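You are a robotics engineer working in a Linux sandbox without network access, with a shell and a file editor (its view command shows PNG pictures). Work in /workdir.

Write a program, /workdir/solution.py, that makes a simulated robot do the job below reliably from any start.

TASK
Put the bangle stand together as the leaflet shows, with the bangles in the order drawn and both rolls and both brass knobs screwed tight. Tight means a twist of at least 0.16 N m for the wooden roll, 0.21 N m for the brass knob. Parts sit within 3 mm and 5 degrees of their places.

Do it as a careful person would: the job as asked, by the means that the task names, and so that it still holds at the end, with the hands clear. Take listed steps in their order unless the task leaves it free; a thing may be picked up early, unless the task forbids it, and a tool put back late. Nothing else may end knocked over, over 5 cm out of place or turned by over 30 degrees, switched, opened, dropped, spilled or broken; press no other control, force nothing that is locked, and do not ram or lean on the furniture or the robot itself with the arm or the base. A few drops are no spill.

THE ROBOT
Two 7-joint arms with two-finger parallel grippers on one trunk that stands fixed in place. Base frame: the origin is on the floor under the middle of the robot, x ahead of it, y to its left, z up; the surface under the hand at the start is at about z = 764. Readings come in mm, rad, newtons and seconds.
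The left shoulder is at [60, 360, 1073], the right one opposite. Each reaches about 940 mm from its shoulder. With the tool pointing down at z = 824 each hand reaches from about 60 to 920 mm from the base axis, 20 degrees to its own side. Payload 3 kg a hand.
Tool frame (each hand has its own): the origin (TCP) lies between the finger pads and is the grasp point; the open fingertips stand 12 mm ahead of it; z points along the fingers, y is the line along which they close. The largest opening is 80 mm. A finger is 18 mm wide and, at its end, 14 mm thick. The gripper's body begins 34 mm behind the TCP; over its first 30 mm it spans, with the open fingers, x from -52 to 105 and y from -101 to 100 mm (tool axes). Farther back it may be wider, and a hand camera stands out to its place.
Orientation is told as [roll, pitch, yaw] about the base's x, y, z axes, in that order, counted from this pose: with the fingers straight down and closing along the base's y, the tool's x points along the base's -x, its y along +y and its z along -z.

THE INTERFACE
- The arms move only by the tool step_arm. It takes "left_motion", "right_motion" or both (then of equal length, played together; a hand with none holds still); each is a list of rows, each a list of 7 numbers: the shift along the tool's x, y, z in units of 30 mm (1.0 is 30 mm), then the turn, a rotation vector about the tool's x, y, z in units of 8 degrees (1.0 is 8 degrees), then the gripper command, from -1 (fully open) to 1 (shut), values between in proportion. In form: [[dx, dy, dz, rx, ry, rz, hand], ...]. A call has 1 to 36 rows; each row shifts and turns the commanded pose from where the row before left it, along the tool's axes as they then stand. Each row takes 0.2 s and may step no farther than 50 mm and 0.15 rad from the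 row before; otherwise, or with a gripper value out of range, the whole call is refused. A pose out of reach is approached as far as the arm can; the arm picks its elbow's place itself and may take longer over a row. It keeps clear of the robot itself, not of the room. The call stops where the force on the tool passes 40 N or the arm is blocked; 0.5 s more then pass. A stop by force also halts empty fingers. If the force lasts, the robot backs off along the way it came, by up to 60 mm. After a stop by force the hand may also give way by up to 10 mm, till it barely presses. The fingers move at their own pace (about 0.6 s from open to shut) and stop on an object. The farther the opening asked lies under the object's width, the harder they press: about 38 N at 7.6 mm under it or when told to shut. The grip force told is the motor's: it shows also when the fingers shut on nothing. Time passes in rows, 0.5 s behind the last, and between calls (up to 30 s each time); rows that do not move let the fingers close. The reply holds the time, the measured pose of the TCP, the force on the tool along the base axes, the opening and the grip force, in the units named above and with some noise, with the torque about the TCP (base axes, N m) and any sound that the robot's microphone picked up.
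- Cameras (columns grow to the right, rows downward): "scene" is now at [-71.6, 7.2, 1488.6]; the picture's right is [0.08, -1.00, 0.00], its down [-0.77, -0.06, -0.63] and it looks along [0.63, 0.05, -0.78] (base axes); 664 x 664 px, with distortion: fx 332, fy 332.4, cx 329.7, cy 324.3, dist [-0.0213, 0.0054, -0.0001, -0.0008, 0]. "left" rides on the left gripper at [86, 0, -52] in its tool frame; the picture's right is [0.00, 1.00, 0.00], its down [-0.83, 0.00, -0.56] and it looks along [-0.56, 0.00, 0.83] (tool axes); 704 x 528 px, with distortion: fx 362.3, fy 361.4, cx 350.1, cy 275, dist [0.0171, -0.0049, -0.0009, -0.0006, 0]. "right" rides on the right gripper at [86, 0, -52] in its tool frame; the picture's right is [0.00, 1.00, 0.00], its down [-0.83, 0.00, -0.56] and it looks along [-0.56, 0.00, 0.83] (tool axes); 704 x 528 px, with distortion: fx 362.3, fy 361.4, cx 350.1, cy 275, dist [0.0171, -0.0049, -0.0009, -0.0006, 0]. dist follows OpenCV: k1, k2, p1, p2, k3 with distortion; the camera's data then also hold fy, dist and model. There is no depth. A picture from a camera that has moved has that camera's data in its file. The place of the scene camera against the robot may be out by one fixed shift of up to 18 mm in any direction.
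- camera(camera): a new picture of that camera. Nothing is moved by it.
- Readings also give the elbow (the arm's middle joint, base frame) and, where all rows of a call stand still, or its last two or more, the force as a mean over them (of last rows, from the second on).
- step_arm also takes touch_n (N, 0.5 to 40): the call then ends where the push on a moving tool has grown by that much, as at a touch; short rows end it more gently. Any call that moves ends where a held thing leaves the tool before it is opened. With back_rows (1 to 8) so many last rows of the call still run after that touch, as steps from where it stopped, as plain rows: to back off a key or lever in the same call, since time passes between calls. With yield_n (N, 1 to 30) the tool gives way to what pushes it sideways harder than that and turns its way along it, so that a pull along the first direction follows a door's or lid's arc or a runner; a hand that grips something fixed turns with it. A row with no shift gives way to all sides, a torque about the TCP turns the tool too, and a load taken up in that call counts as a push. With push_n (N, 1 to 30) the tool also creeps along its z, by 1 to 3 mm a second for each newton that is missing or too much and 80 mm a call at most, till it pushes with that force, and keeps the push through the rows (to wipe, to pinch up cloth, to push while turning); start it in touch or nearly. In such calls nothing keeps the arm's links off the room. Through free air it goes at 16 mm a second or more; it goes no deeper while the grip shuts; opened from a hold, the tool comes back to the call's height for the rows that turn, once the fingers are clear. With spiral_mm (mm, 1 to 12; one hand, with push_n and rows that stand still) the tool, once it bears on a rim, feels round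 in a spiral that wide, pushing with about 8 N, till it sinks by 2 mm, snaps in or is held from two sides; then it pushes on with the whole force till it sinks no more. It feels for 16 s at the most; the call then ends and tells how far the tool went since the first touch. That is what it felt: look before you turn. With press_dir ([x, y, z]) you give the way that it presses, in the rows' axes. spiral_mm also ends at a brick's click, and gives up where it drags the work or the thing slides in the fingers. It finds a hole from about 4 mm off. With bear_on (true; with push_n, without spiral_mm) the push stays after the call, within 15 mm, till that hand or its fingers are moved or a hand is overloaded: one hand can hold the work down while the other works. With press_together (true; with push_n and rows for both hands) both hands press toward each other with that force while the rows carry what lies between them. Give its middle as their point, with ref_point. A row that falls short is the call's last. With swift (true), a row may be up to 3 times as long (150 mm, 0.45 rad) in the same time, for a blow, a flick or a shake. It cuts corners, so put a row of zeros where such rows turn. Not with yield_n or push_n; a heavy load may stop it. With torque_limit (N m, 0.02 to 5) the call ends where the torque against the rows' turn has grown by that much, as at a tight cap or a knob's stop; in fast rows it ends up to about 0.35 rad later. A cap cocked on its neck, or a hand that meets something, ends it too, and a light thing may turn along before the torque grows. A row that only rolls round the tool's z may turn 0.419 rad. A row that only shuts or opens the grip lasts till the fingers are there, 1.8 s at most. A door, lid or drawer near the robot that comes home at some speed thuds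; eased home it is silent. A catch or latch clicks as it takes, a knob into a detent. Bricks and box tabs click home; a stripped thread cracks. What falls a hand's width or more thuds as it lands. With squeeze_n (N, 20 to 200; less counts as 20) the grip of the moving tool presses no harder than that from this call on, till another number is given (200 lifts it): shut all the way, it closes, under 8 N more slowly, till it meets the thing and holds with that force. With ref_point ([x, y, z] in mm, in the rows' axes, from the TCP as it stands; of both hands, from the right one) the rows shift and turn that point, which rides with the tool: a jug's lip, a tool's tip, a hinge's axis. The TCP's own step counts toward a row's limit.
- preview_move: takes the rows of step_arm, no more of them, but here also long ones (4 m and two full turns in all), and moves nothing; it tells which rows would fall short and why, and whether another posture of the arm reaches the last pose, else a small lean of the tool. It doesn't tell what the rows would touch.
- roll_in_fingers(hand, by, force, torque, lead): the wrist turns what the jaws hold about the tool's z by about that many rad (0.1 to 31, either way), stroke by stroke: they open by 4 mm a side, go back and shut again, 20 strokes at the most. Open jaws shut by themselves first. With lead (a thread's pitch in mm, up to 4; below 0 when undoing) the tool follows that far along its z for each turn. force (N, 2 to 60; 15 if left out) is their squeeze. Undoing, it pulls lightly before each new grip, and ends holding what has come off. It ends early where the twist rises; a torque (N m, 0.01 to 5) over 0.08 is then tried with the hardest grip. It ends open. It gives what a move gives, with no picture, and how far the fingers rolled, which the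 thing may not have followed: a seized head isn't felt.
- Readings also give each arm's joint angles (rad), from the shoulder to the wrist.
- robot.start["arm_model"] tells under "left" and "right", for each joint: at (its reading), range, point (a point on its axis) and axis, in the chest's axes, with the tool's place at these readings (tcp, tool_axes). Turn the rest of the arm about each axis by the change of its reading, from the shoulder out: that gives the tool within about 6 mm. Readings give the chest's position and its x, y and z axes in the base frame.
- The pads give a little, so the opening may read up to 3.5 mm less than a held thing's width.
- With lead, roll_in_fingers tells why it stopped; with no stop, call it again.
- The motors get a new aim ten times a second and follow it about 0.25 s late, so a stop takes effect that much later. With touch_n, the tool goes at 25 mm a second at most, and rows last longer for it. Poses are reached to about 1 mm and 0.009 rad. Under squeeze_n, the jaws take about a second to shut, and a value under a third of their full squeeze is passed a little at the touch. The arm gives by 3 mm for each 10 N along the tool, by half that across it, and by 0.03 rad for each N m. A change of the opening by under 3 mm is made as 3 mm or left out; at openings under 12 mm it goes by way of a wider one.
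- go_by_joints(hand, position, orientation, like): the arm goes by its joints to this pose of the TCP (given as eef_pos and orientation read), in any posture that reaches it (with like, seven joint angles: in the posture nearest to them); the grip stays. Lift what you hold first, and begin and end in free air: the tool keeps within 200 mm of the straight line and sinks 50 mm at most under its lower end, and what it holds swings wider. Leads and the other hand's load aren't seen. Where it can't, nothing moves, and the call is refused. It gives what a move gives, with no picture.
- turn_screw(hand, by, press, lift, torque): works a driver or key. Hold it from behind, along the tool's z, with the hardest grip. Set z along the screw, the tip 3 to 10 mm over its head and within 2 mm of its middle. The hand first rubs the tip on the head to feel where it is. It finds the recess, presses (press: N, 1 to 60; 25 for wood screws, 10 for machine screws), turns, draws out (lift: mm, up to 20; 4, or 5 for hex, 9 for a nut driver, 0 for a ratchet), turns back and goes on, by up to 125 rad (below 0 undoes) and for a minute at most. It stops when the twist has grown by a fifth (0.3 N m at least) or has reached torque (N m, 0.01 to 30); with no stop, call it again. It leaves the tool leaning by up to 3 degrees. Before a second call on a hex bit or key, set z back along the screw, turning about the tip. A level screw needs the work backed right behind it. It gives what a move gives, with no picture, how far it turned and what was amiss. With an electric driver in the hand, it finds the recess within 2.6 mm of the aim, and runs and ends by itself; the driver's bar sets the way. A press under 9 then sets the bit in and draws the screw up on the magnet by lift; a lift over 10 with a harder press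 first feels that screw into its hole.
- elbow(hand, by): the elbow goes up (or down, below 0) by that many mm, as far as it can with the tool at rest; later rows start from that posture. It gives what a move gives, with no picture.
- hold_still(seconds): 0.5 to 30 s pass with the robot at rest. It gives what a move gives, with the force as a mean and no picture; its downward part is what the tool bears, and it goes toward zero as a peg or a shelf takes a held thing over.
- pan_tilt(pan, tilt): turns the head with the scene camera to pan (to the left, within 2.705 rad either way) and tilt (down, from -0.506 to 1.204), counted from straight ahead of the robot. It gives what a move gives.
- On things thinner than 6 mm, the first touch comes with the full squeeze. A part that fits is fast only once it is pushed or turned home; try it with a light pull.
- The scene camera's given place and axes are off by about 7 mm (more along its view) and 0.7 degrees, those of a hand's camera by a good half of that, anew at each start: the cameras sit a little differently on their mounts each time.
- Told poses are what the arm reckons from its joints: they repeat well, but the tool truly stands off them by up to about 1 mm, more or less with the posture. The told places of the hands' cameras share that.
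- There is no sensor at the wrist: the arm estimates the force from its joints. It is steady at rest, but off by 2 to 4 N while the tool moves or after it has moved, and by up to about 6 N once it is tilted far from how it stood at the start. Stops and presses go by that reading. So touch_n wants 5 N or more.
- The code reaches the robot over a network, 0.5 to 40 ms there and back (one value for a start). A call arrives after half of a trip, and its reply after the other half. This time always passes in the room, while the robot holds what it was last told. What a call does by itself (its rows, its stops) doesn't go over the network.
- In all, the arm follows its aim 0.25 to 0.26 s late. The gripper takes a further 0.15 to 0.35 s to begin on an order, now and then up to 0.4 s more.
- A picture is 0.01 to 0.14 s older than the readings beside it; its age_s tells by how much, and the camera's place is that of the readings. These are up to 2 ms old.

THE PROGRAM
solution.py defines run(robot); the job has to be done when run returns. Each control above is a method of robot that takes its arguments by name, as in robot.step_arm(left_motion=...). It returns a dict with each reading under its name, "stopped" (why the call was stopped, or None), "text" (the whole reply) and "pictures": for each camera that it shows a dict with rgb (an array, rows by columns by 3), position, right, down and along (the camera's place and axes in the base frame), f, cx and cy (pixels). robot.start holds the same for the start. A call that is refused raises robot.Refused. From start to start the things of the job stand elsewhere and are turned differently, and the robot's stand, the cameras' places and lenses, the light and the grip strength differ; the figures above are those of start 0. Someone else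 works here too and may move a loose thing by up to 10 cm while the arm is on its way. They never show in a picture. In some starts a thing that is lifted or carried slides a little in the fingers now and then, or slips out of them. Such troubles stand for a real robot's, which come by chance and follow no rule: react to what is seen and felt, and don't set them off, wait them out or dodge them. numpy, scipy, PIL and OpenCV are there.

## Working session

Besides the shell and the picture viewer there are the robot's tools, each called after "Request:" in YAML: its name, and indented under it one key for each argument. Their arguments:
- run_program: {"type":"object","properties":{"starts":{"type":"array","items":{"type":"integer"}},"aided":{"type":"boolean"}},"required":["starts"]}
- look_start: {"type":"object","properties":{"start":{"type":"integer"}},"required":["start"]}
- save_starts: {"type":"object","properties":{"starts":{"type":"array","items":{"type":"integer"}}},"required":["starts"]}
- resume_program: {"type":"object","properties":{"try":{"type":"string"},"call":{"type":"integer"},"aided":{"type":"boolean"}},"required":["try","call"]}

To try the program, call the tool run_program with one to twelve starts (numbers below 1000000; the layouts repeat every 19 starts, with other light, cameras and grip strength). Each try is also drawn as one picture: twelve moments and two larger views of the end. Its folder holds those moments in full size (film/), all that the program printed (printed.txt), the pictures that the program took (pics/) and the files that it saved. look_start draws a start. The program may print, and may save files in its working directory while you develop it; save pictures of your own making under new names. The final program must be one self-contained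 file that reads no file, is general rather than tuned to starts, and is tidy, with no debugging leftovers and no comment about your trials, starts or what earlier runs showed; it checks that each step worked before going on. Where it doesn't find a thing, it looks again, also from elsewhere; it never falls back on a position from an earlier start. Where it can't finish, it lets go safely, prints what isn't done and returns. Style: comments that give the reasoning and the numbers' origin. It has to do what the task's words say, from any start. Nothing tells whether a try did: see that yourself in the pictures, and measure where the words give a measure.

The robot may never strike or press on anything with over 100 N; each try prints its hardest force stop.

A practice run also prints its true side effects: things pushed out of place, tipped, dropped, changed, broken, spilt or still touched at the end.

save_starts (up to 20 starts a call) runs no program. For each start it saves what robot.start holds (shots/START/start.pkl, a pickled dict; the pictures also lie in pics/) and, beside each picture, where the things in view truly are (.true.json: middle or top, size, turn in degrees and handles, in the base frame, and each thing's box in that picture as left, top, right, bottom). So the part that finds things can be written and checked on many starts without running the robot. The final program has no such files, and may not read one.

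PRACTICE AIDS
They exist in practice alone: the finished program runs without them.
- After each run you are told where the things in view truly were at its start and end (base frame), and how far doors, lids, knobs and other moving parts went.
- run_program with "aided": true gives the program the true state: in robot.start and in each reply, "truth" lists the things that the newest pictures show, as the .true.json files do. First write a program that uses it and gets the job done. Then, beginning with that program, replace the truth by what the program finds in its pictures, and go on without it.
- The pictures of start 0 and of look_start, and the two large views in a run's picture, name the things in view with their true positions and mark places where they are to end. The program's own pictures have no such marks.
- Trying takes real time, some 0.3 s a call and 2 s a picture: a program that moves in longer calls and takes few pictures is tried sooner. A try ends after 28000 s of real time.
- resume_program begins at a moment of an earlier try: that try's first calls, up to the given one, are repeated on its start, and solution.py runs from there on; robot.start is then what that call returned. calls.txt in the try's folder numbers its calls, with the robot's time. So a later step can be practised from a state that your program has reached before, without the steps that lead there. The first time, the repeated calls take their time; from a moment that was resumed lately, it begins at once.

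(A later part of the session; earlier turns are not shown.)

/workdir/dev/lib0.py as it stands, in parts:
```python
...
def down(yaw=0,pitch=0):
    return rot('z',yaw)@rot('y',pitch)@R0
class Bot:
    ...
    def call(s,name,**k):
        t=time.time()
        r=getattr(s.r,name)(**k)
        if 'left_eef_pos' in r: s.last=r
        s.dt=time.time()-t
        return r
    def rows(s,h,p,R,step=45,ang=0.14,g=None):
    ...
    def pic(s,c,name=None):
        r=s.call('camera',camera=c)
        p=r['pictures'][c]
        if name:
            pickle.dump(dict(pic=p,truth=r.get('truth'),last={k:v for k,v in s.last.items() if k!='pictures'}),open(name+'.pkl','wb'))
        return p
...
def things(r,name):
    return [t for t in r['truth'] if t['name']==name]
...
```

View /workdir/v/a.png

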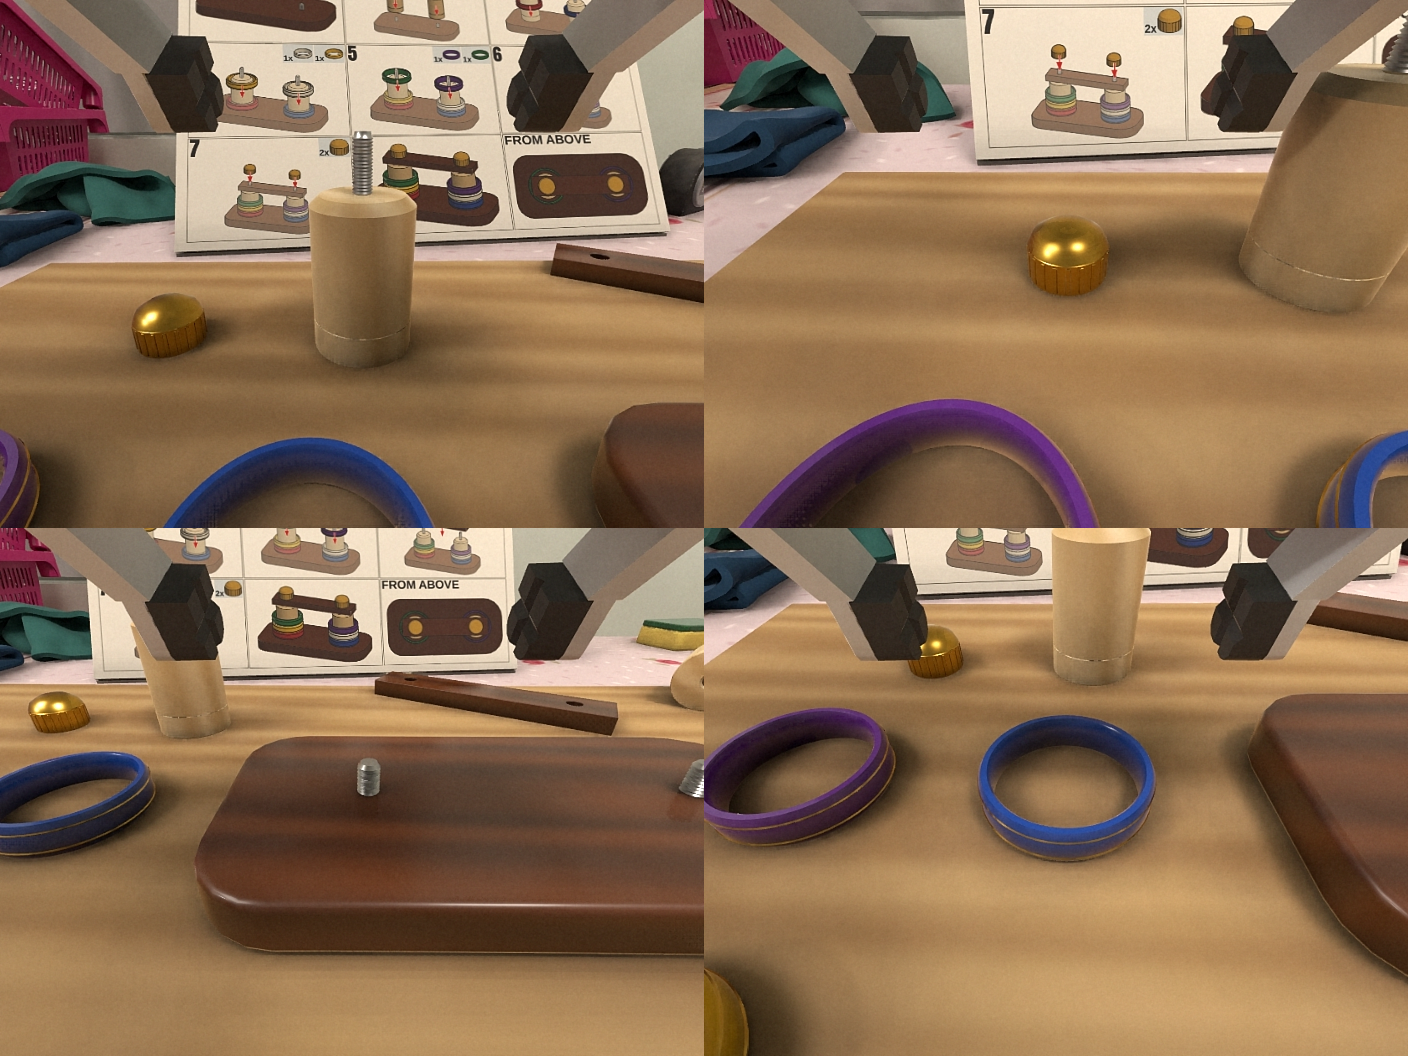

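View /workdir/v/b.png

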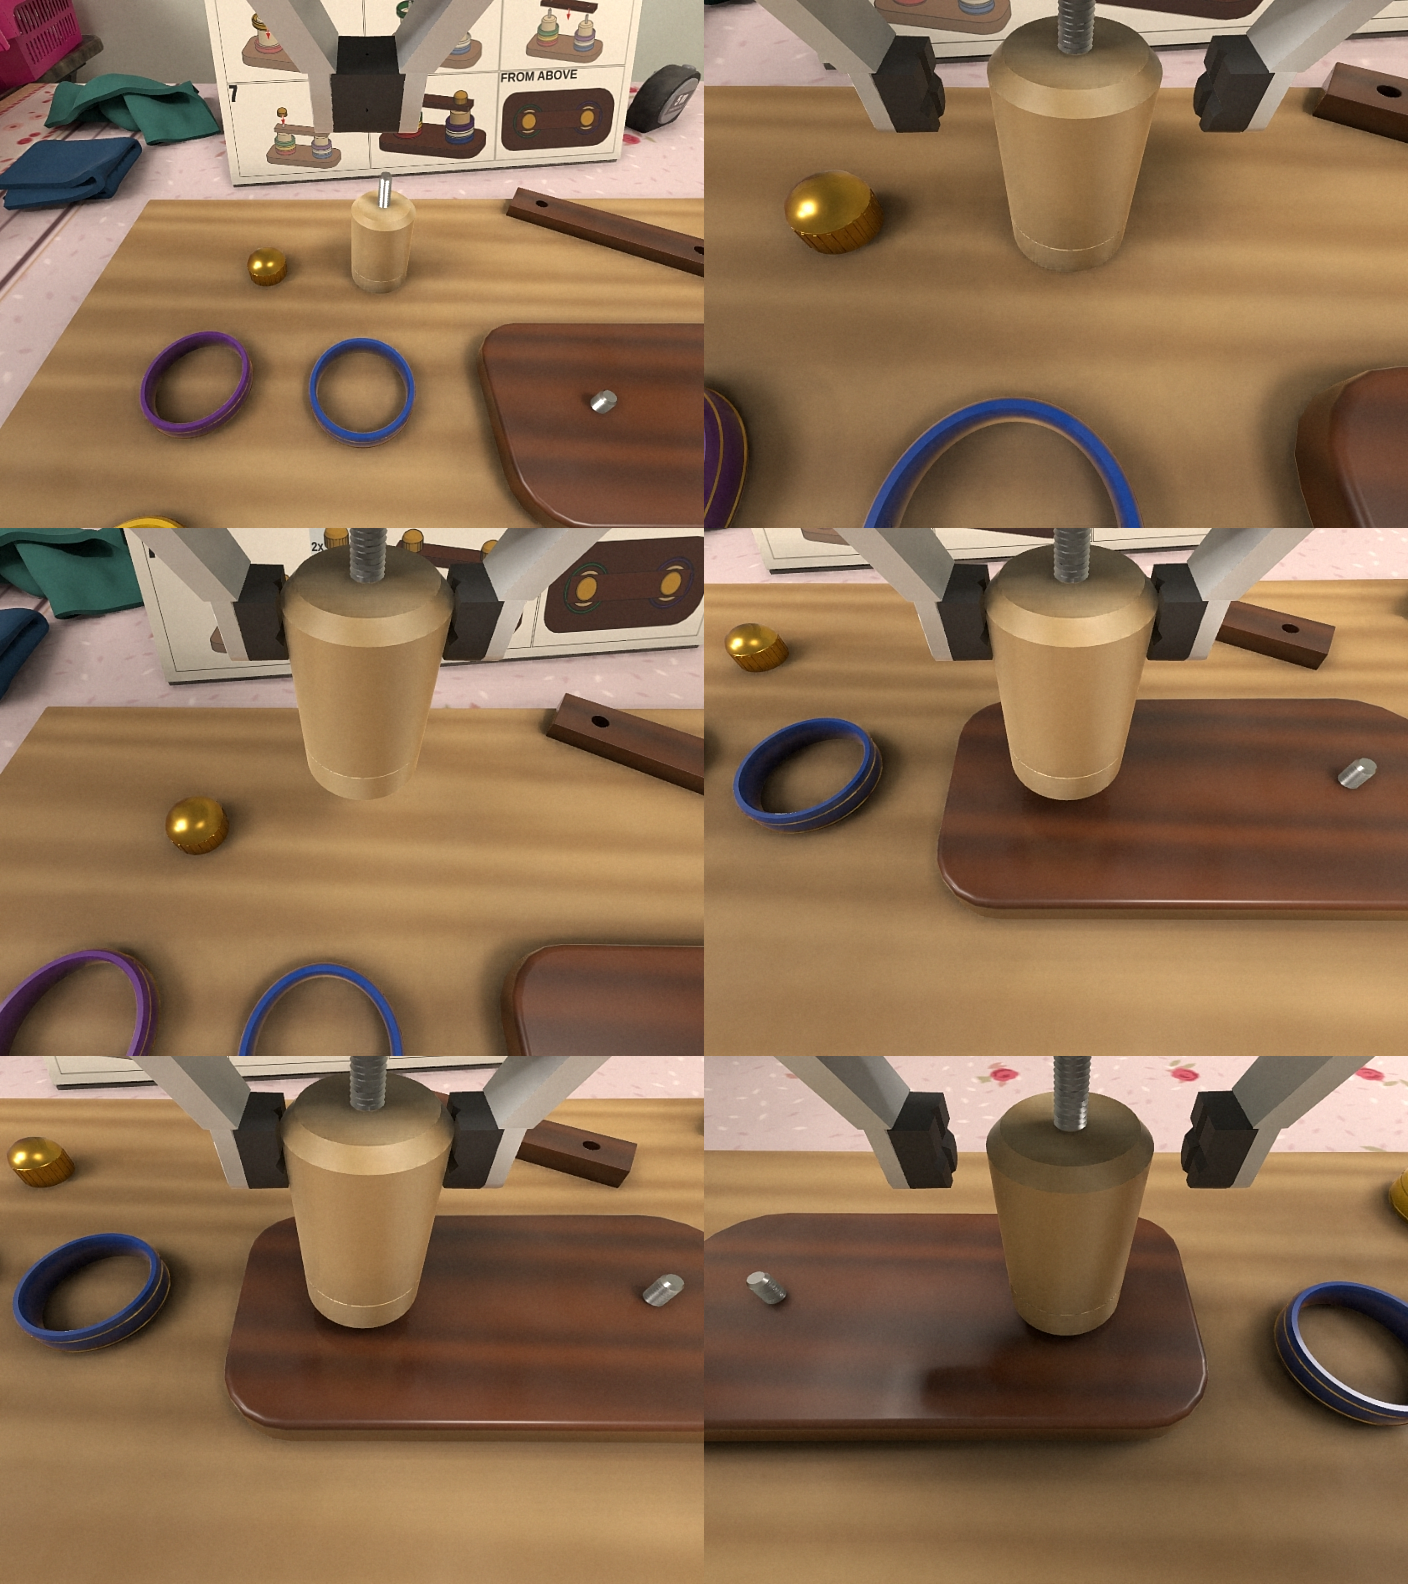

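```bash
cd /workdir/dev; cat > ex3.py <<'EOF'
def run(robot):
    print('wall',time.time())
    b=Bot(robot)
    base=np.array(things(robot.start,'bangle stand base')[0]['centre'])
    def both(pl,Rl,pr,Rr):
        L=b.rows('left',np.array(pl,float),Rl); Rt=b.rows('right',np.array(pr,float),Rr)
        n=max(len(L),len(Rt)); L+= [[0]*6+[b.grip['left']]]*(n-len(L)); Rt+=[[0]*6+[b.grip['right']]]*(n-len(Rt))
        r=b.call('step_arm',left_motion=L,right_motion=Rt); print([l for l in r['text'].split('\n') if 'allow' in l],b.dt); return r
    both([600,200,1080],down(0,34),[600,-260,1080],down(0,34))
    b.pic('left','sl0'); b.pic('right','sr0'); b.pic('scene','ss0')
    both([720,180,1080],down(0,15),[720,-240,1080],down(0,15))
    b.pic('left','sl1'); b.pic('right','sr1')
    both([550,500,1080],down(0,0),[550,-500,1080],down(0,0))
    b.pic('scene','ss1')
    print('wall',time.time())
EOF
cat lib0.py ex3.py > ../solution.py
```

```text
(no output)
```

Request:
run_program:
  starts: [1,2,3,4,5,6,7,8,9,10,11,15]
  aided: true

```text
start 1: the program ran to its end; ended at 5 s after 9 calls; force stops 0; side effects: none; picture: runs/004_start1/film.png
truly, at the start (base frame, mm): bangle stand base middle [545.0, 20.0, 789.0], turned -90.0 degrees; top bar middle [679.0, -1.0, 779.0], turned 47.0 degrees; red bangle middle [560.0, -160.0, 780.0], turned -90.0 degrees; yellow bangle middle [470.0, 295.0, 780.0], turned -90.0 degrees; green bangle middle [516.0, -301.0, 780.0], turned 142.0 degrees; blue bangle middle [560.0, 200.0, 780.0], turned -90.0 degrees; white bangle middle [430.0, -197.0, 780.0], turned 76.0 degrees; purple bangle middle [565.0, 295.0, 780.0], turned -90.0 degrees; wooden roll middle [672.0, 156.0, 794.0], turned -130.0 degrees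; wooden roll middle [721.0, -176.0, 794.0], turned -62.0 degrees; brass knob middle [655.0, 270.0, 783.0], turned -90.0 degrees; brass knob middle [655.0, -230.0, 783.0], turned -90.0 degrees; bangle stand leaflet middle [864.0, 109.0, 897.0], turned -90.0 degrees; bangle stand kit board middle [580.0, 20.0, 768.0], turned -90.0 degrees; rubber mallet middle [660.0, -450.0, 793.0], turned 6.0 degrees
truly, at the end (base frame, mm): bangle stand base middle [545.0, 20.0, 789.0], turned -90.0 degrees; top bar middle [679.0, -1.0, 779.0], turned 47.0 degrees; red bangle middle [560.0, -160.0, 780.0], turned -90.0 degrees; yellow bangle middle [470.0, 295.0, 780.0], turned -90.0 degrees; green bangle middle [516.0, -301.0, 780.0], turned 142.0 degrees; blue bangle middle [560.0, 200.0, 780.0], turned -90.0 degrees; white bangle middle [430.0, -197.0, 780.0], turned 76.0 degrees; purple bangle middle [565.0, 295.0, 780.0], turned -90.0 degrees; wooden roll middle [672.0, 156.0, 794.0], turned -130.0 degrees; wooden roll middle [721.0, -176.0, 794.0], turned -62.0 degrees; brass knob middle [655.0, 270.0, 783.0], turned -90.0 degrees; brass knob middle [655.0, -230.0, 783.0], turned -90.0 degrees; right tool box catch middle [638.0, -627.0, 896.0], turned to 0.0 degrees (shut 0.0, open 100.0); tool box lid middle [750.0, -737.0, 930.0], turned to -0.0 degrees (shut 0.0, open 105.0); rubber mallet middle [660.0, -450.0, 793.0], turned 6.0 degrees; yellow t-shirt middle [377.0, -627.0, 775.0], its own corners (two of the hem, then the upper outer ends) [[486.0, -600.0, 777.0], [485.0, -675.0, 772.0], [406.0, -694.0, 773.0], [406.0, -564.0, 775.0]], the middle of its top edge [488.0, -623.0, 773.0], 29% lying open
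truly, parts that move: right tool box catch turns from 0 (shut) to 100 (open) degrees: 0 at the start, 0 to 0 on the way, 0 at the end; tool box lid turns from 0 (shut) to 105 (open) degrees: -0 at the start, -0 to -0 on the way, -0 at the end
wall 1798439163.4083924
["left joints allow a turn about the tool's z of: [4.712, -1.92]", "right joints allow a turn about the tool's z of: [1.92, -4.014]"] 2.871397018432617
["left joints allow a turn about the tool's z of: [4.189, -1.92]", "right joints allow a turn about the tool's z of: [1.92, -4.014]"] 1.9406678676605225
["left joints allow a turn about the tool's z of: [3.316, -2.269]", "right joints allow a turn about the tool's z of: [2.269, -3.316]"] 3.7759816646575928
wall 1798439178.879397

start 2: the program ran to its end; ended at 5 s after 9 calls; force stops 0; side effects: none; picture: runs/004_start2/film.png
truly, at the start (base frame, mm): bangle stand base middle [595.0, -30.0, 789.0], turned -90.0 degrees; top bar middle [719.0, -66.0, 779.0], turned -105.0 degrees; red bangle middle [610.0, -210.0, 780.0], turned -90.0 degrees; yellow bangle middle [520.0, 245.0, 780.0], turned -90.0 degrees; green bangle middle [469.0, -352.0, 780.0], turned 70.0 degrees; blue bangle middle [610.0, 150.0, 780.0], turned -90.0 degrees; white bangle middle [445.0, -175.0, 777.0], turned -88.0 degrees; purple bangle middle [615.0, 245.0, 780.0], turned -90.0 degrees; wooden roll middle [772.0, 75.0, 794.0], turned 157.0 degrees; wooden roll middle [765.0, -249.0, 794.0], turned 133.0 degrees; brass knob middle [705.0, 220.0, 783.0], turned -90.0 degrees; brass knob middle [705.0, -280.0, 783.0], turned -90.0 degrees; bangle stand kit board middle [630.0, -30.0, 768.0], turned -90.0 degrees; bangle stand leaflet middle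 [943.0, 92.0, 897.0], turned -86.0 degrees; rubber mallet middle [710.0, -500.0, 793.0], turned 6.0 degrees; right tool box catch middle [688.0, -677.0, 896.0], turned to 0.0 degrees (shut 0.0, open 100.0)
truly, at the end (base frame, mm): bangle stand base middle [595.0, -30.0, 789.0], turned -90.0 degrees; top bar middle [719.0, -66.0, 779.0], turned -105.0 degrees; red bangle middle [610.0, -210.0, 780.0], turned -90.0 degrees; yellow bangle middle [520.0, 245.0, 780.0], turned -90.0 degrees; green bangle middle [469.0, -352.0, 780.0], turned 70.0 degrees; blue bangle middle [610.0, 150.0, 780.0], turned -90.0 degrees; white bangle middle [445.0, -175.0, 777.0], turned -88.0 degrees; purple bangle middle [615.0, 245.0, 780.0], turned -90.0 degrees; wooden roll middle [772.0, 75.0, 794.0], turned 157.0 degrees; wooden roll middle [765.0, -249.0, 794.0], turned 133.0 degrees; brass knob middle [705.0, 220.0, 783.0], turned -90.0 degrees; brass knob middle [705.0, -280.0, 783.0], turned -90.0 degrees; right tool box catch middle [688.0, -677.0, 896.0], turned to 0.0 degrees (shut 0.0, open 100.0); yellow t-shirt middle [427.0, -677.0, 775.0], its own corners (two of the hem, then the upper outer ends) [[536.0, -650.0, 777.0], [535.0, -725.0, 772.0], [456.0, -744.0, 773.0], [456.0, -614.0, 775.0]], the middle of its top edge [538.0, -673.0, 773.0], 29% lying open; rubber mallet middle [710.0, -500.0, 793.0], turned 6.0 degrees; white side panel middle [801.0, 707.0, 871.0], turned -77.0 degrees
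truly, parts that move: right tool box catch turns from 0 (shut) to 100 (open) degrees: 0 at the start, 0 to 0 on the way, 0 at the end
wall 1798439162.3195004
["left joints allow a turn about the tool's z of: [4.712, -1.92]", "right joints allow a turn about the tool's z of: [1.92, -4.014]"] 2.4892330169677734
["left joints allow a turn about the tool's z of: [4.189, -1.92]", "right joints allow a turn about the tool's z of: [1.92, -4.014]"] 1.500636100769043
["left joints allow a turn about the tool's z of: [3.316, -2.269]", "right joints allow a turn about the tool's z of: [2.269, -3.316]"] 3.50115966796875
wall 1798439176.8289115

start 3: the program ran to its end; ended at 6 s after 9 calls; force stops 0; side effects: none; picture: runs/004_start3/film.png
truly, at the start (base frame, mm): bangle stand base middle [545.0, 20.0, 789.0], turned -90.0 degrees; top bar middle [693.0, -10.0, 779.0], turned 71.0 degrees; red bangle middle [560.0, -160.0, 780.0], turned -90.0 degrees; yellow bangle middle [470.0, 295.0, 780.0], turned -90.0 degrees; green bangle middle [414.0, -331.0, 780.0], turned 75.0 degrees; blue bangle middle [560.0, 200.0, 780.0], turned -90.0 degrees; white bangle middle [414.0, -176.0, 780.0], turned -11.0 degrees; purple bangle middle [565.0, 295.0, 780.0], turned -90.0 degrees; wooden roll middle [727.0, 236.0, 794.0], turned -61.0 degrees; wooden roll middle [655.0, -145.0, 817.0], turned -90.0 degrees; brass knob middle [655.0, 270.0, 783.0], turned -90.0 degrees; brass knob middle [655.0, -230.0, 783.0], turned -90.0 degrees; rubber mallet middle [660.0, -450.0, 793.0], turned 6.0 degrees; right tool box catch middle [638.0, -627.0, 896.0], turned to 0.0 degrees (shut 0.0, open 100.0); bangle stand kit board middle [580.0, 20.0, 768.0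], turned -90.0 degrees; tape measure middle [920.0, -175.0, 797.0], turned -60.0 degrees
truly, at the end (base frame, mm): bangle stand base middle [545.0, 20.0, 789.0], turned -90.0 degrees; top bar middle [693.0, -10.0, 779.0], turned 71.0 degrees; red bangle middle [560.0, -160.0, 780.0], turned -90.0 degrees; yellow bangle middle [470.0, 295.0, 780.0], turned -90.0 degrees; green bangle middle [414.0, -331.0, 780.0], turned 75.0 degrees; blue bangle middle [560.0, 200.0, 780.0], turned -90.0 degrees; white bangle middle [414.0, -176.0, 780.0], turned -11.0 degrees; purple bangle middle [565.0, 295.0, 780.0], turned -90.0 degrees; wooden roll middle [727.0, 236.0, 794.0], turned -61.0 degrees; wooden roll middle [655.0, -145.0, 817.0], turned -90.0 degrees; brass knob middle [655.0, 270.0, 783.0], turned -90.0 degrees; brass knob middle [655.0, -230.0, 783.0], turned -90.0 degrees; right tool box catch middle [638.0, -627.0, 896.0], turned to 0.0 degrees (shut 0.0, open 100.0); tool box lid middle [750.0, -737.0, 930.0], turned to -0.0 degrees (shut 0.0, open 105.0); rubber mallet middle [660.0, -450.0, 793.0], turned 6.0 degrees; yellow t-shirt middle [376.0, -628.0, 775.0], its own corners (two of the hem, then the upper outer ends) [[486.0, -600.0, 777.0], [485.0, -675.0, 772.0], [406.0, -694.0, 773.0], [406.0, -564.0, 775.0]], the middle of its top edge [488.0, -623.0, 773.0], 29% lying open
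truly, parts that move: right tool box catch turns from 0 (shut) to 100 (open) degrees: 0 at the start, 0 to 0 on the way, 0 at the end; tool box lid turns from 0 (shut) to 105 (open) degrees: -0 at the start, -0 to -0 on the way, -0 at the end
wall 1798439135.4511955
["left joints allow a turn about the tool's z of: [4.712, -1.92]", "right joints allow a turn about the tool's z of: [1.92, -4.712]"] 2.4030539989471436
["left joints allow a turn about the tool's z of: [4.189, -1.92]", "right joints allow a turn about the tool's z of: [1.92, -4.014]"] 1.6916794776916504
["left joints allow a turn about the tool's z of: [3.316, -2.269]", "right joints allow a turn about the tool's z of: [2.269, -3.316]"] 4.257947683334351
wall 1798439151.0929163

start 4: the program ran to its end; ended at 6 s after 9 calls; force stops 0; side effects: none; picture: runs/004_start4/film.png
truly, at the start (base frame, mm): bangle stand base middle [545.0, -30.0, 789.0], turned -90.0 degrees; top bar middle [707.0, -109.0, 779.0], turned -112.0 degrees; red bangle middle [560.0, -210.0, 780.0], turned -90.0 degrees; yellow bangle middle [470.0, 245.0, 780.0], turned -90.0 degrees; green bangle middle [476.0, -364.0, 780.0], turned 41.0 degrees; blue bangle middle [560.0, 150.0, 780.0], turned -90.0 degrees; white bangle middle [361.0, -217.0, 771.0], turned 96.0 degrees; purple bangle middle [565.0, 245.0, 780.0], turned -90.0 degrees; wooden roll middle [730.0, 175.0, 794.0], turned 146.0 degrees; wooden roll middle [739.0, -255.0, 794.0], turned -118.0 degrees; brass knob middle [655.0, 220.0, 783.0], turned -90.0 degrees; brass knob middle [655.0, -280.0, 783.0], turned -90.0 degrees; bangle stand kit board middle [580.0, -30.0, 768.0], turned -90.0 degrees; rubber mallet middle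 [660.0, -500.0, 793.0], turned 6.0 degrees; tape measure middle [920.0, -225.0, 797.0], turned -60.0 degrees; bangle stand leaflet middle [874.0, 52.0, 897.0], turned -89.0 degrees
truly, at the end (base frame, mm): bangle stand base middle [545.0, -30.0, 789.0], turned -90.0 degrees; top bar middle [707.0, -109.0, 779.0], turned -112.0 degrees; red bangle middle [560.0, -210.0, 780.0], turned -90.0 degrees; yellow bangle middle [470.0, 245.0, 780.0], turned -90.0 degrees; green bangle middle [476.0, -364.0, 780.0], turned 41.0 degrees; blue bangle middle [560.0, 150.0, 780.0], turned -90.0 degrees; white bangle middle [361.0, -217.0, 771.0], turned 96.0 degrees; purple bangle middle [565.0, 245.0, 780.0], turned -90.0 degrees; wooden roll middle [730.0, 175.0, 794.0], turned 146.0 degrees; wooden roll middle [739.0, -255.0, 794.0], turned -118.0 degrees; brass knob middle [655.0, 220.0, 783.0], turned -90.0 degrees; brass knob middle [655.0, -280.0, 783.0], turned -90.0 degrees; right tool box catch middle [638.0, -677.0, 896.0], turned to 0.0 degrees (shut 0.0, open 100.0); rubber mallet middle [660.0, -500.0, 793.0], turned 6.0 degrees; white side panel middle [752.0, 707.0, 871.0], turned -77.0 degrees; tool box lid middle [750.0, -787.0, 930.0], turned to -0.0 degrees (shut 0.0, open 105.0)
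truly, parts that move: right tool box catch turns from 0 (shut) to 100 (open) degrees: 0 at the start, 0 to 0 on the way, 0 at the end; tool box lid turns from 0 (shut) to 105 (open) degrees: -0 at the start, -0 to -0 on the way, -0 at the end
wall 1798439138.2414327
["left joints allow a turn about the tool's z of: [4.712, -1.92]", "right joints allow a turn about the tool's z of: [1.92, -4.014]"] 2.796168327331543
["left joints allow a turn about the tool's z of: [4.189, -1.92]", "right joints allow a turn about the tool's z of: [1.92, -4.014]"] 2.0590977668762207
["left joints allow a turn about the tool's z of: [3.316, -2.269]", "right joints allow a turn about the tool's z of: [2.269, -3.316]"] 4.0770368576049805
wall 1798439154.7691238

start 5: the program ran to its end; ended at 6 s after 9 calls; force stops 0; side effects: none; picture: runs/004_start5/film.png
truly, at the start (base frame, mm): bangle stand base middle [645.0, 20.0, 789.0], turned -90.0 degrees; top bar middle [783.0, 12.0, 779.0], turned -90.0 degrees; red bangle middle [660.0, -160.0, 780.0], turned -90.0 degrees; yellow bangle middle [570.0, 295.0, 780.0], turned -90.0 degrees; green bangle middle [460.0, -208.0, 771.0], turned -6.0 degrees; blue bangle middle [660.0, 200.0, 780.0], turned -90.0 degrees; white bangle middle [586.0, -280.0, 780.0], turned 133.0 degrees; purple bangle middle [665.0, 295.0, 780.0], turned -90.0 degrees; wooden roll middle [820.0, 157.0, 794.0], turned -30.0 degrees; wooden roll middle [921.0, -121.0, 785.0], turned -131.0 degrees; brass knob middle [755.0, 270.0, 783.0], turned -90.0 degrees; brass knob middle [755.0, -230.0, 783.0], turned -90.0 degrees; bangle stand kit board middle [680.0, 20.0, 768.0], turned -90.0 degrees; rubber mallet middle [760.0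, -450.0, 793.0], turned 6.0 degrees; right tool box catch middle [738.0, -627.0, 896.0], turned to 0.0 degrees (shut 0.0, open 100.0)
truly, at the end (base frame, mm): bangle stand base middle [645.0, 20.0, 789.0], turned -90.0 degrees; top bar middle [783.0, 12.0, 779.0], turned -90.0 degrees; red bangle middle [660.0, -160.0, 780.0], turned -90.0 degrees; yellow bangle middle [570.0, 295.0, 780.0], turned -90.0 degrees; green bangle middle [460.0, -208.0, 771.0], turned -6.0 degrees; blue bangle middle [660.0, 200.0, 780.0], turned -90.0 degrees; white bangle middle [586.0, -280.0, 780.0], turned 133.0 degrees; purple bangle middle [665.0, 295.0, 780.0], turned -90.0 degrees; wooden roll middle [820.0, 157.0, 794.0], turned -30.0 degrees; wooden roll middle [921.0, -121.0, 785.0], turned -131.0 degrees; brass knob middle [755.0, 270.0, 783.0], turned -90.0 degrees; brass knob middle [755.0, -230.0, 783.0], turned -90.0 degrees; right tool box catch middle [738.0, -627.0, 896.0], turned to 0.0 degrees (shut 0.0, open 100.0); yellow t-shirt middle [476.0, -628.0, 775.0], its own corners (two of the hem, then the upper outer ends) [[586.0, -600.0, 777.0], [585.0, -675.0, 772.0], [506.0, -694.0, 773.0], [506.0, -564.0, 775.0]], the middle of its top edge [588.0, -623.0, 773.0], 29% lying open; tool box lid middle [850.0, -737.0, 930.0], turned to -0.0 degrees (shut 0.0, open 105.0); rubber mallet middle [760.0, -450.0, 793.0], turned 6.0 degrees
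truly, parts that move: right tool box catch turns from 0 (shut) to 100 (open) degrees: 0 at the start, 0 to 0 on the way, 0 at the end; tool box lid turns from 0 (shut) to 105 (open) degrees: -0 at the start, -0 to -0 on the way, -0 at the end
wall 1798439135.6511478
["left joints allow a turn about the tool's z of: [4.014, -1.92]", "right joints allow a turn about the tool's z of: [1.92, -4.712]"] 2.4137818813323975
["left joints allow a turn about the tool's z of: [4.014, -1.92]", "right joints allow a turn about the tool's z of: [1.92, -4.014]"] 2.5075860023498535
["left joints allow a turn about the tool's z of: [3.316, -2.269]", "right joints allow a turn about the tool's z of: [2.269, -3.316]"] 3.496394157409668
wall 1798439151.3798325

start 6: the program ran to its end; ended at 6 s after 9 calls; force stops 0; side effects: none; picture: runs/004_start6/film.png
truly, at the start (base frame, mm): bangle stand base middle [595.0, 20.0, 789.0], turned -90.0 degrees; top bar middle [785.0, 204.0, 779.0], turned 84.0 degrees; red bangle middle [610.0, -160.0, 780.0], turned -90.0 degrees; yellow bangle middle [520.0, 295.0, 780.0], turned -90.0 degrees; green bangle middle [559.0, -267.0, 780.0], turned 111.0 degrees; blue bangle middle [610.0, 200.0, 780.0], turned -90.0 degrees; white bangle middle [493.0, -142.0, 780.0], turned 100.0 degrees; purple bangle middle [615.0, 295.0, 780.0], turned -90.0 degrees; wooden roll middle [774.0, 26.0, 794.0], turned -41.0 degrees; wooden roll middle [693.0, -5.0, 794.0], turned 116.0 degrees; brass knob middle [705.0, 270.0, 783.0], turned -90.0 degrees; brass knob middle [705.0, -230.0, 783.0], turned -90.0 degrees; bangle stand kit board middle [630.0, 20.0, 768.0], turned -90.0 degrees
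truly, at the end (base frame, mm): bangle stand base middle [595.0, 20.0, 789.0], turned -90.0 degrees; top bar middle [785.0, 204.0, 779.0], turned 84.0 degrees; red bangle middle [610.0, -160.0, 780.0], turned -90.0 degrees; yellow bangle middle [520.0, 295.0, 780.0], turned -90.0 degrees; green bangle middle [559.0, -267.0, 780.0], turned 111.0 degrees; blue bangle middle [610.0, 200.0, 780.0], turned -90.0 degrees; white bangle middle [493.0, -142.0, 780.0], turned 100.0 degrees; purple bangle middle [615.0, 295.0, 780.0], turned -90.0 degrees; wooden roll middle [774.0, 26.0, 794.0], turned -41.0 degrees; wooden roll middle [693.0, -5.0, 794.0], turned 116.0 degrees; brass knob middle [705.0, 270.0, 783.0], turned -90.0 degrees; brass knob middle [705.0, -230.0, 783.0], turned -90.0 degrees; right tool box catch middle [688.0, -627.0, 896.0], turned to 0.0 degrees (shut 0.0, open 100.0); yellow t-shirt middle [426.0, -628.0, 775.0], its own corners (two of the hem, then the upper outer ends) [[536.0, -600.0, 777.0], [535.0, -675.0, 772.0], [456.0, -694.0, 773.0], [456.0, -564.0, 775.0]], the middle of its top edge [538.0, -623.0, 773.0], 29% lying open; tool box lid middle [800.0, -737.0, 930.0], turned to -0.0 degrees (shut 0.0, open 105.0); rubber mallet middle [710.0, -450.0, 793.0], turned 6.0 degrees
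truly, parts that move: right tool box catch turns from 0 (shut) to 100 (open) degrees: 0 at the start, 0 to 0 on the way, 0 at the end; tool box lid turns from 0 (shut) to 105 (open) degrees: -0 at the start, -0 to -0 on the way, -0 at the end
wall 1798439134.5241857
["left joints allow a turn about the tool's z of: [4.712, -1.92]", "right joints allow a turn about the tool's z of: [1.92, -4.712]"] 2.3712100982666016
["left joints allow a turn about the tool's z of: [4.189, -1.92]", "right joints allow a turn about the tool's z of: [1.92, -4.014]"] 1.8663344383239746
["left joints allow a turn about the tool's z of: [3.316, -2.269]", "right joints allow a turn about the tool's z of: [2.269, -3.316]"] 3.6119773387908936
wall 1798439150.0059974

start 7: the program ran to its end; ended at 6 s after 9 calls; force stops 0; side effects: none; picture: runs/004_start7/film.png
truly, at the start (base frame, mm): bangle stand base middle [594.0, -73.0, 789.0], turned -89.0 degrees; top bar middle [737.0, -104.0, 779.0], turned 49.0 degrees; red bangle middle [613.0, -252.0, 780.0], turned -89.0 degrees; yellow bangle middle [513.0, 201.0, 780.0], turned -89.0 degrees; green bangle middle [530.0, -379.0, 780.0], turned -168.0 degrees; blue bangle middle [605.0, 108.0, 780.0], turned -89.0 degrees; white bangle middle [484.0, -250.0, 780.0], turned -103.0 degrees; purple bangle middle [608.0, 203.0, 780.0], turned -89.0 degrees; wooden roll middle [709.0, 49.0, 794.0], turned -141.0 degrees; wooden roll middle [769.0, -259.0, 794.0], turned -13.0 degrees; brass knob middle [698.0, 180.0, 783.0], turned -89.0 degrees; brass knob middle [709.0, -320.0, 783.0], turned -89.0 degrees; bangle stand kit board middle [629.0, -72.0, 768.0], turned -89.0 degrees; rubber mallet middle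 [710.0, -550.0, 793.0], turned 6.0 degrees; tape measure middle [970.0, -275.0, 797.0], turned -60.0 degrees; bangle stand leaflet middle [928.0, 19.0, 897.0], turned -88.0 degrees
truly, at the end (base frame, mm): bangle stand base middle [594.0, -73.0, 789.0], turned -89.0 degrees; top bar middle [737.0, -104.0, 779.0], turned 49.0 degrees; red bangle middle [613.0, -252.0, 780.0], turned -89.0 degrees; yellow bangle middle [513.0, 201.0, 780.0], turned -89.0 degrees; green bangle middle [530.0, -379.0, 780.0], turned -168.0 degrees; blue bangle middle [605.0, 108.0, 780.0], turned -89.0 degrees; white bangle middle [484.0, -250.0, 780.0], turned -103.0 degrees; purple bangle middle [608.0, 203.0, 780.0], turned -89.0 degrees; wooden roll middle [709.0, 49.0, 794.0], turned -141.0 degrees; wooden roll middle [769.0, -259.0, 794.0], turned -13.0 degrees; brass knob middle [698.0, 180.0, 783.0], turned -89.0 degrees; brass knob middle [709.0, -320.0, 783.0], turned -89.0 degrees; right tool box catch middle [688.0, -727.0, 896.0], turned to 0.0 degrees (shut 0.0, open 100.0); white side panel middle [802.0, 657.0, 871.0], turned -77.0 degrees; clear screwdriver middle [633.0, 703.0, 770.0], turned -87.0 degrees; rubber mallet middle [710.0, -550.0, 793.0], turned 6.0 degrees
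truly, parts that move: right tool box catch turns from 0 (shut) to 100 (open) degrees: 0 at the start, 0 to 0 on the way, 0 at the end
wall 1798439107.795176
["left joints allow a turn about the tool's z of: [4.712, -1.92]", "right joints allow a turn about the tool's z of: [1.92, -4.712]"] 3.0554938316345215
["left joints allow a turn about the tool's z of: [4.014, -1.92]", "right joints allow a turn about the tool's z of: [1.92, -4.014]"] 1.7976551055908203
["left joints allow a turn about the tool's z of: [3.316, -2.269]", "right joints allow a turn about the tool's z of: [2.269, -3.316]"] 4.472480058670044
wall 1798439125.3680918

start 8: the program ran to its end; ended at 5 s after 9 calls; force stops 0; side effects: none; picture: runs/004_start8/film.png
truly, at the start (base frame, mm): bangle stand base middle [695.0, -80.0, 789.0], turned -90.0 degrees; top bar middle [866.0, -82.0, 779.0], turned 75.0 degrees; red bangle middle [710.0, -260.0, 780.0], turned -90.0 degrees; yellow bangle middle [620.0, 195.0, 780.0], turned -90.0 degrees; green bangle middle [542.0, -370.0, 777.0], turned 1.0 degrees; blue bangle middle [710.0, 100.0, 780.0], turned -90.0 degrees; white bangle middle [505.0, -282.0, 771.0], turned 94.0 degrees; purple bangle middle [715.0, 195.0, 780.0], turned -90.0 degrees; wooden roll middle [805.0, 104.0, 794.0], turned -149.0 degrees; wooden roll middle [872.0, -223.0, 794.0], turned -161.0 degrees; brass knob middle [805.0, 170.0, 783.0], turned -90.0 degrees; brass knob middle [805.0, -330.0, 783.0], turned -90.0 degrees
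truly, at the end (base frame, mm): bangle stand base middle [695.0, -80.0, 789.0], turned -90.0 degrees; top bar middle [866.0, -82.0, 779.0], turned 75.0 degrees; red bangle middle [710.0, -260.0, 780.0], turned -90.0 degrees; yellow bangle middle [620.0, 195.0, 780.0], turned -90.0 degrees; green bangle middle [542.0, -370.0, 777.0], turned 1.0 degrees; blue bangle middle [710.0, 100.0, 780.0], turned -90.0 degrees; white bangle middle [505.0, -282.0, 771.0], turned 94.0 degrees; purple bangle middle [715.0, 195.0, 780.0], turned -90.0 degrees; wooden roll middle [805.0, 104.0, 794.0], turned -149.0 degrees; wooden roll middle [872.0, -223.0, 794.0], turned -161.0 degrees; brass knob middle [805.0, 170.0, 783.0], turned -90.0 degrees; brass knob middle [805.0, -330.0, 783.0], turned -90.0 degrees; right tool box catch middle [788.0, -727.0, 896.0], turned to 0.0 degrees (shut 0.0, open 100.0); yellow t-shirt middle [526.0, -728.0, 775.0], its own corners (two of the hem, then the upper outer ends) [[636.0, -700.0, 777.0], [635.0, -775.0, 772.0], [556.0, -794.0, 773.0], [555.0, -664.0, 775.0]], the middle of its top edge [638.0, -723.0, 773.0], 29% lying open; clear screwdriver middle [733.0, 703.0, 770.0], turned -87.0 degrees; white side panel middle [902.0, 657.0, 871.0], turned -77.0 degrees
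truly, parts that move: right tool box catch turns from 0 (shut) to 100 (open) degrees: 0 at the start, 0 to 0 on the way, 0 at the end
wall 1798439111.1011593
["left joints allow a turn about the tool's z of: [4.712, -1.92]", "right joints allow a turn about the tool's z of: [1.92, -4.014]"] 2.3145782947540283
["left joints allow a turn about the tool's z of: [4.189, -1.92]", "right joints allow a turn about the tool's z of: [1.92, -4.014]"] 1.6594572067260742
["left joints allow a turn about the tool's z of: [3.316, -2.269]", "right joints allow a turn about the tool's z of: [2.269, -3.316]"] 3.552926778793335
wall 1798439125.893276

start 9: the program ran to its end; ended at 7 s after 9 calls; force stops 0; side effects: none; picture: runs/004_start9/film.png
truly, at the start (base frame, mm): bangle stand base middle [645.0, 20.0, 789.0], turned -90.0 degrees; top bar middle [765.0, 20.0, 779.0], turned -90.0 degrees; red bangle middle [660.0, -160.0, 780.0], turned -90.0 degrees; yellow bangle middle [570.0, 295.0, 780.0], turned -90.0 degrees; green bangle middle [439.0, -153.0, 771.0], turned -161.0 degrees; blue bangle middle [660.0, 200.0, 780.0], turned -90.0 degrees; white bangle middle [505.0, -275.0, 779.0], turned -93.0 degrees; purple bangle middle [665.0, 295.0, 780.0], turned -90.0 degrees; wooden roll middle [826.0, 184.0, 794.0], turned 74.0 degrees; wooden roll middle [826.0, -21.0, 794.0], turned -106.0 degrees; brass knob middle [755.0, 270.0, 783.0], turned -90.0 degrees; brass knob middle [755.0, -230.0, 783.0], turned -90.0 degrees; bangle stand kit board middle [680.0, 20.0, 768.0], turned -90.0 degrees
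truly, at the end (base frame, mm): bangle stand base middle [645.0, 20.0, 789.0], turned -90.0 degrees; top bar middle [765.0, 20.0, 779.0], turned -90.0 degrees; red bangle middle [660.0, -160.0, 780.0], turned -90.0 degrees; yellow bangle middle [570.0, 295.0, 780.0], turned -90.0 degrees; green bangle middle [439.0, -153.0, 771.0], turned -161.0 degrees; blue bangle middle [660.0, 200.0, 780.0], turned -90.0 degrees; white bangle middle [505.0, -275.0, 779.0], turned -93.0 degrees; purple bangle middle [665.0, 295.0, 780.0], turned -90.0 degrees; wooden roll middle [826.0, 184.0, 794.0], turned 74.0 degrees; wooden roll middle [826.0, -21.0, 794.0], turned -106.0 degrees; brass knob middle [755.0, 270.0, 783.0], turned -90.0 degrees; brass knob middle [755.0, -230.0, 783.0], turned -90.0 degrees; right tool box catch middle [738.0, -627.0, 896.0], turned to 0.0 degrees (shut 0.0, open 100.0); yellow t-shirt middle [476.0, -628.0, 775.0], its own corners (two of the hem, then the upper outer ends) [[586.0, -600.0, 777.0], [585.0, -675.0, 772.0], [506.0, -694.0, 773.0], [506.0, -564.0, 775.0]], the middle of its top edge [588.0, -623.0, 773.0], 29% lying open; tool box lid middle [850.0, -737.0, 930.0], turned to -0.0 degrees (shut 0.0, open 105.0); rubber mallet middle [760.0, -450.0, 793.0], turned 6.0 degrees
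truly, parts that move: right tool box catch turns from 0 (shut) to 100 (open) degrees: 0 at the start, 0 to 0 on the way, 0 at the end; tool box lid turns from 0 (shut) to 105 (open) degrees: -0 at the start, -0 to -0 on the way, -0 at the end
wall 1798439163.2507932
["left joints allow a turn about the tool's z of: [4.712, -1.92]", "right joints allow a turn about the tool's z of: [1.92, -4.712]"] 3.0311832427978516
["left joints allow a turn about the tool's z of: [4.189, -1.92]", "right joints allow a turn about the tool's z of: [1.92, -4.014]"] 1.9593918323516846
["left joints allow a turn about the tool's z of: [3.316, -2.269]", "right joints allow a turn about the tool's z of: [2.269, -3.316]"] 4.590862512588501
wall 1798439179.6810925

start 10: the program ran to its end; ended at 6 s after 9 calls; force stops 0; side effects: none; picture: runs/004_start10/film.png
truly, at the start (base frame, mm): bangle stand base middle [693.0, -26.0, 789.0], turned -89.0 degrees; top bar middle [813.0, -23.0, 779.0], turned -89.0 degrees; red bangle middle [712.0, -206.0, 780.0], turned -89.0 degrees; yellow bangle middle [612.0, 247.0, 780.0], turned -89.0 degrees; green bangle middle [593.0, -345.0, 780.0], turned 53.0 degrees; blue bangle middle [704.0, 154.0, 780.0], turned -89.0 degrees; white bangle middle [585.0, -188.0, 780.0], turned -69.0 degrees; purple bangle middle [707.0, 249.0, 780.0], turned -89.0 degrees; wooden roll middle [872.0, 16.0, 794.0], turned 146.0 degrees; wooden roll middle [795.0, 152.0, 794.0], turned 152.0 degrees; brass knob middle [797.0, 226.0, 783.0], turned -89.0 degrees; brass knob middle [809.0, -274.0, 783.0], turned -89.0 degrees; bangle stand kit board middle [728.0, -26.0, 768.0], turned -89.0 degrees
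truly, at the end (base frame, mm): bangle stand base middle [693.0, -26.0, 789.0], turned -89.0 degrees; top bar middle [813.0, -23.0, 779.0], turned -89.0 degrees; red bangle middle [712.0, -206.0, 780.0], turned -89.0 degrees; yellow bangle middle [612.0, 247.0, 780.0], turned -89.0 degrees; green bangle middle [593.0, -345.0, 780.0], turned 53.0 degrees; blue bangle middle [704.0, 154.0, 780.0], turned -89.0 degrees; white bangle middle [585.0, -188.0, 780.0], turned -69.0 degrees; purple bangle middle [707.0, 249.0, 780.0], turned -89.0 degrees; wooden roll middle [872.0, 16.0, 794.0], turned 146.0 degrees; wooden roll middle [795.0, 152.0, 794.0], turned 152.0 degrees; brass knob middle [797.0, 226.0, 783.0], turned -89.0 degrees; brass knob middle [809.0, -274.0, 783.0], turned -89.0 degrees; right tool box catch middle [788.0, -677.0, 896.0], turned to 0.0 degrees (shut 0.0, open 100.0); yellow t-shirt middle [526.0, -678.0, 775.0], its own corners (two of the hem, then the upper outer ends) [[636.0, -650.0, 777.0], [635.0, -725.0, 772.0], [556.0, -744.0, 773.0], [555.0, -614.0, 775.0]], the middle of its top edge [638.0, -673.0, 773.0], 29% lying open; clear screwdriver middle [733.0, 753.0, 770.0], turned -87.0 degrees
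truly, parts that move: right tool box catch turns from 0 (shut) to 100 (open) degrees: 0 at the start, 0 to 0 on the way, 0 at the end
wall 1798439108.7309737
["left joints allow a turn about the tool's z of: [4.712, -1.92]", "right joints allow a turn about the tool's z of: [1.92, -4.712]"] 2.210883140563965
["left joints allow a turn about the tool's z of: [4.189, -1.92]", "right joints allow a turn about the tool's z of: [1.92, -4.014]"] 2.252448320388794
["left joints allow a turn about the tool's z of: [3.316, -2.269]", "right joints allow a turn about the tool's z of: [2.269, -3.316]"] 4.153109312057495
wall 1798439125.5174756

start 11: the program ran to its end; ended at 6 s after 9 calls; force stops 0; side effects: none; picture: runs/004_start11/film.png
truly, at the start (base frame, mm): bangle stand base middle [692.0, -28.0, 789.0], turned -89.0 degrees; top bar middle [812.0, -26.0, 779.0], turned -89.0 degrees; red bangle middle [711.0, -208.0, 780.0], turned -89.0 degrees; yellow bangle middle [611.0, 245.0, 780.0], turned -89.0 degrees; green bangle middle [538.0, -177.0, 776.0], turned 87.0 degrees; blue bangle middle [703.0, 152.0, 780.0], turned -89.0 degrees; white bangle middle [544.0, -286.0, 777.0], turned -78.0 degrees; purple bangle middle [706.0, 247.0, 780.0], turned -89.0 degrees; wooden roll middle [880.0, 109.0, 794.0], turned -33.0 degrees; wooden roll middle [845.0, -188.0, 794.0], turned -122.0 degrees; brass knob middle [797.0, 224.0, 783.0], turned -89.0 degrees; brass knob middle [808.0, -276.0, 783.0], turned -89.0 degrees; bangle stand kit board middle [727.0, -28.0, 768.0], turned -89.0 degrees
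truly, at the end (base frame, mm): bangle stand base middle [692.0, -28.0, 789.0], turned -89.0 degrees; top bar middle [812.0, -26.0, 779.0], turned -89.0 degrees; red bangle middle [711.0, -208.0, 780.0], turned -89.0 degrees; yellow bangle middle [611.0, 245.0, 780.0], turned -89.0 degrees; green bangle middle [538.0, -177.0, 776.0], turned 87.0 degrees; blue bangle middle [703.0, 152.0, 780.0], turned -89.0 degrees; white bangle middle [544.0, -286.0, 777.0], turned -78.0 degrees; purple bangle middle [706.0, 247.0, 780.0], turned -89.0 degrees; wooden roll middle [880.0, 109.0, 794.0], turned -33.0 degrees; wooden roll middle [845.0, -188.0, 794.0], turned -122.0 degrees; brass knob middle [797.0, 224.0, 783.0], turned -89.0 degrees; brass knob middle [808.0, -276.0, 783.0], turned -89.0 degrees; right tool box catch middle [788.0, -677.0, 896.0], turned to 0.0 degrees (shut 0.0, open 100.0); yellow t-shirt middle [526.0, -678.0, 775.0], its own corners (two of the hem, then the upper outer ends) [[636.0, -650.0, 777.0], [635.0, -725.0, 772.0], [556.0, -744.0, 773.0], [555.0, -614.0, 775.0]], the middle of its top edge [638.0, -673.0, 773.0], 29% lying open; clear screwdriver middle [733.0, 753.0, 770.0], turned -87.0 degrees
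truly, parts that move: right tool box catch turns from 0 (shut) to 100 (open) degrees: 0 at the start, 0 to 0 on the way, 0 at the end
wall 1798439107.8882458
["left joints allow a turn about the tool's z of: [4.712, -1.92]", "right joints allow a turn about the tool's z of: [1.92, -4.014]"] 2.5926249027252197
["left joints allow a turn about the tool's z of: [4.189, -1.92]", "right joints allow a turn about the tool's z of: [1.92, -4.014]"] 2.7050368785858154
["left joints allow a turn about the tool's z of: [3.316, -2.269]", "right joints allow a turn about the tool's z of: [2.269, -3.316]"] 3.0330190658569336
wall 1798439123.3837368

start 15: the program ran to its end; ended at 7 s after 9 calls; force stops 0; side effects: none; picture: runs/004_start15/film.png
truly, at the start (base frame, mm): bangle stand base middle [545.0, -30.0, 789.0], turned -90.0 degrees; top bar middle [714.0, -76.0, 779.0], turned 92.0 degrees; red bangle middle [560.0, -210.0, 780.0], turned -90.0 degrees; yellow bangle middle [470.0, 245.0, 780.0], turned -90.0 degrees; green bangle middle [425.0, -195.0, 780.0], turned -111.0 degrees; blue bangle middle [560.0, 150.0, 780.0], turned -90.0 degrees; white bangle middle [329.0, -191.0, 771.0], turned 102.0 degrees; purple bangle middle [565.0, 245.0, 780.0], turned -90.0 degrees; wooden roll middle [637.0, 99.0, 794.0], turned 2.0 degrees; wooden roll middle [852.0, -216.0, 785.0], turned -172.0 degrees; brass knob middle [655.0, 220.0, 783.0], turned -90.0 degrees; brass knob middle [655.0, -280.0, 783.0], turned -90.0 degrees; bangle stand kit board middle [580.0, -30.0, 768.0], turned -90.0 degrees; bangle stand leaflet middle [891.0, 57.0, 897.0], turned -94.0 degrees; rubber mallet middle [660.0, -500.0, 793.0], turned 6.0 degrees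; right tool box catch middle [638.0, -677.0, 896.0], turned to 0.0 degrees (shut 0.0, open 100.0)
truly, at the end (base frame, mm): bangle stand base middle [545.0, -30.0, 789.0], turned -90.0 degrees; top bar middle [714.0, -76.0, 779.0], turned 92.0 degrees; red bangle middle [560.0, -210.0, 780.0], turned -90.0 degrees; yellow bangle middle [470.0, 245.0, 780.0], turned -90.0 degrees; green bangle middle [425.0, -195.0, 780.0], turned -111.0 degrees; blue bangle middle [560.0, 150.0, 780.0], turned -90.0 degrees; white bangle middle [329.0, -191.0, 771.0], turned 102.0 degrees; purple bangle middle [565.0, 245.0, 780.0], turned -90.0 degrees; wooden roll middle [637.0, 99.0, 794.0], turned 2.0 degrees; wooden roll middle [852.0, -216.0, 785.0], turned -172.0 degrees; brass knob middle [655.0, 220.0, 783.0], turned -90.0 degrees; brass knob middle [655.0, -280.0, 783.0], turned -90.0 degrees; right tool box catch middle [638.0, -677.0, 896.0], turned to 0.0 degrees (shut 0.0, open 100.0); rubber mallet middle [660.0, -500.0, 793.0], turned 6.0 degrees; white side panel middle [752.0, 707.0, 871.0], turned -77.0 degrees; tool box lid middle [750.0, -787.0, 930.0], turned to -0.0 degrees (shut 0.0, open 105.0)
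truly, parts that move: right tool box catch turns from 0 (shut) to 100 (open) degrees: 0 at the start, 0 to 0 on the way, 0 at the end; tool box lid turns from 0 (shut) to 105 (open) degrees: -0 at the start, -0 to -0 on the way, -0 at the end
wall 1798439166.654668
["left joints allow a turn about the tool's z of: [4.712, -1.92]", "right joints allow a turn about the tool's z of: [1.92, -4.712]"] 3.2299067974090576
["left joints allow a turn about the tool's z of: [4.014, -1.92]", "right joints allow a turn about the tool's z of: [1.92, -4.014]"] 2.228750705718994
["left joints allow a turn about the tool's z of: [3.316, -2.269]", "right joints allow a turn about the tool's z of: [2.269, -3.316]"] 4.619340896606445
wall 1798439183.841474
```

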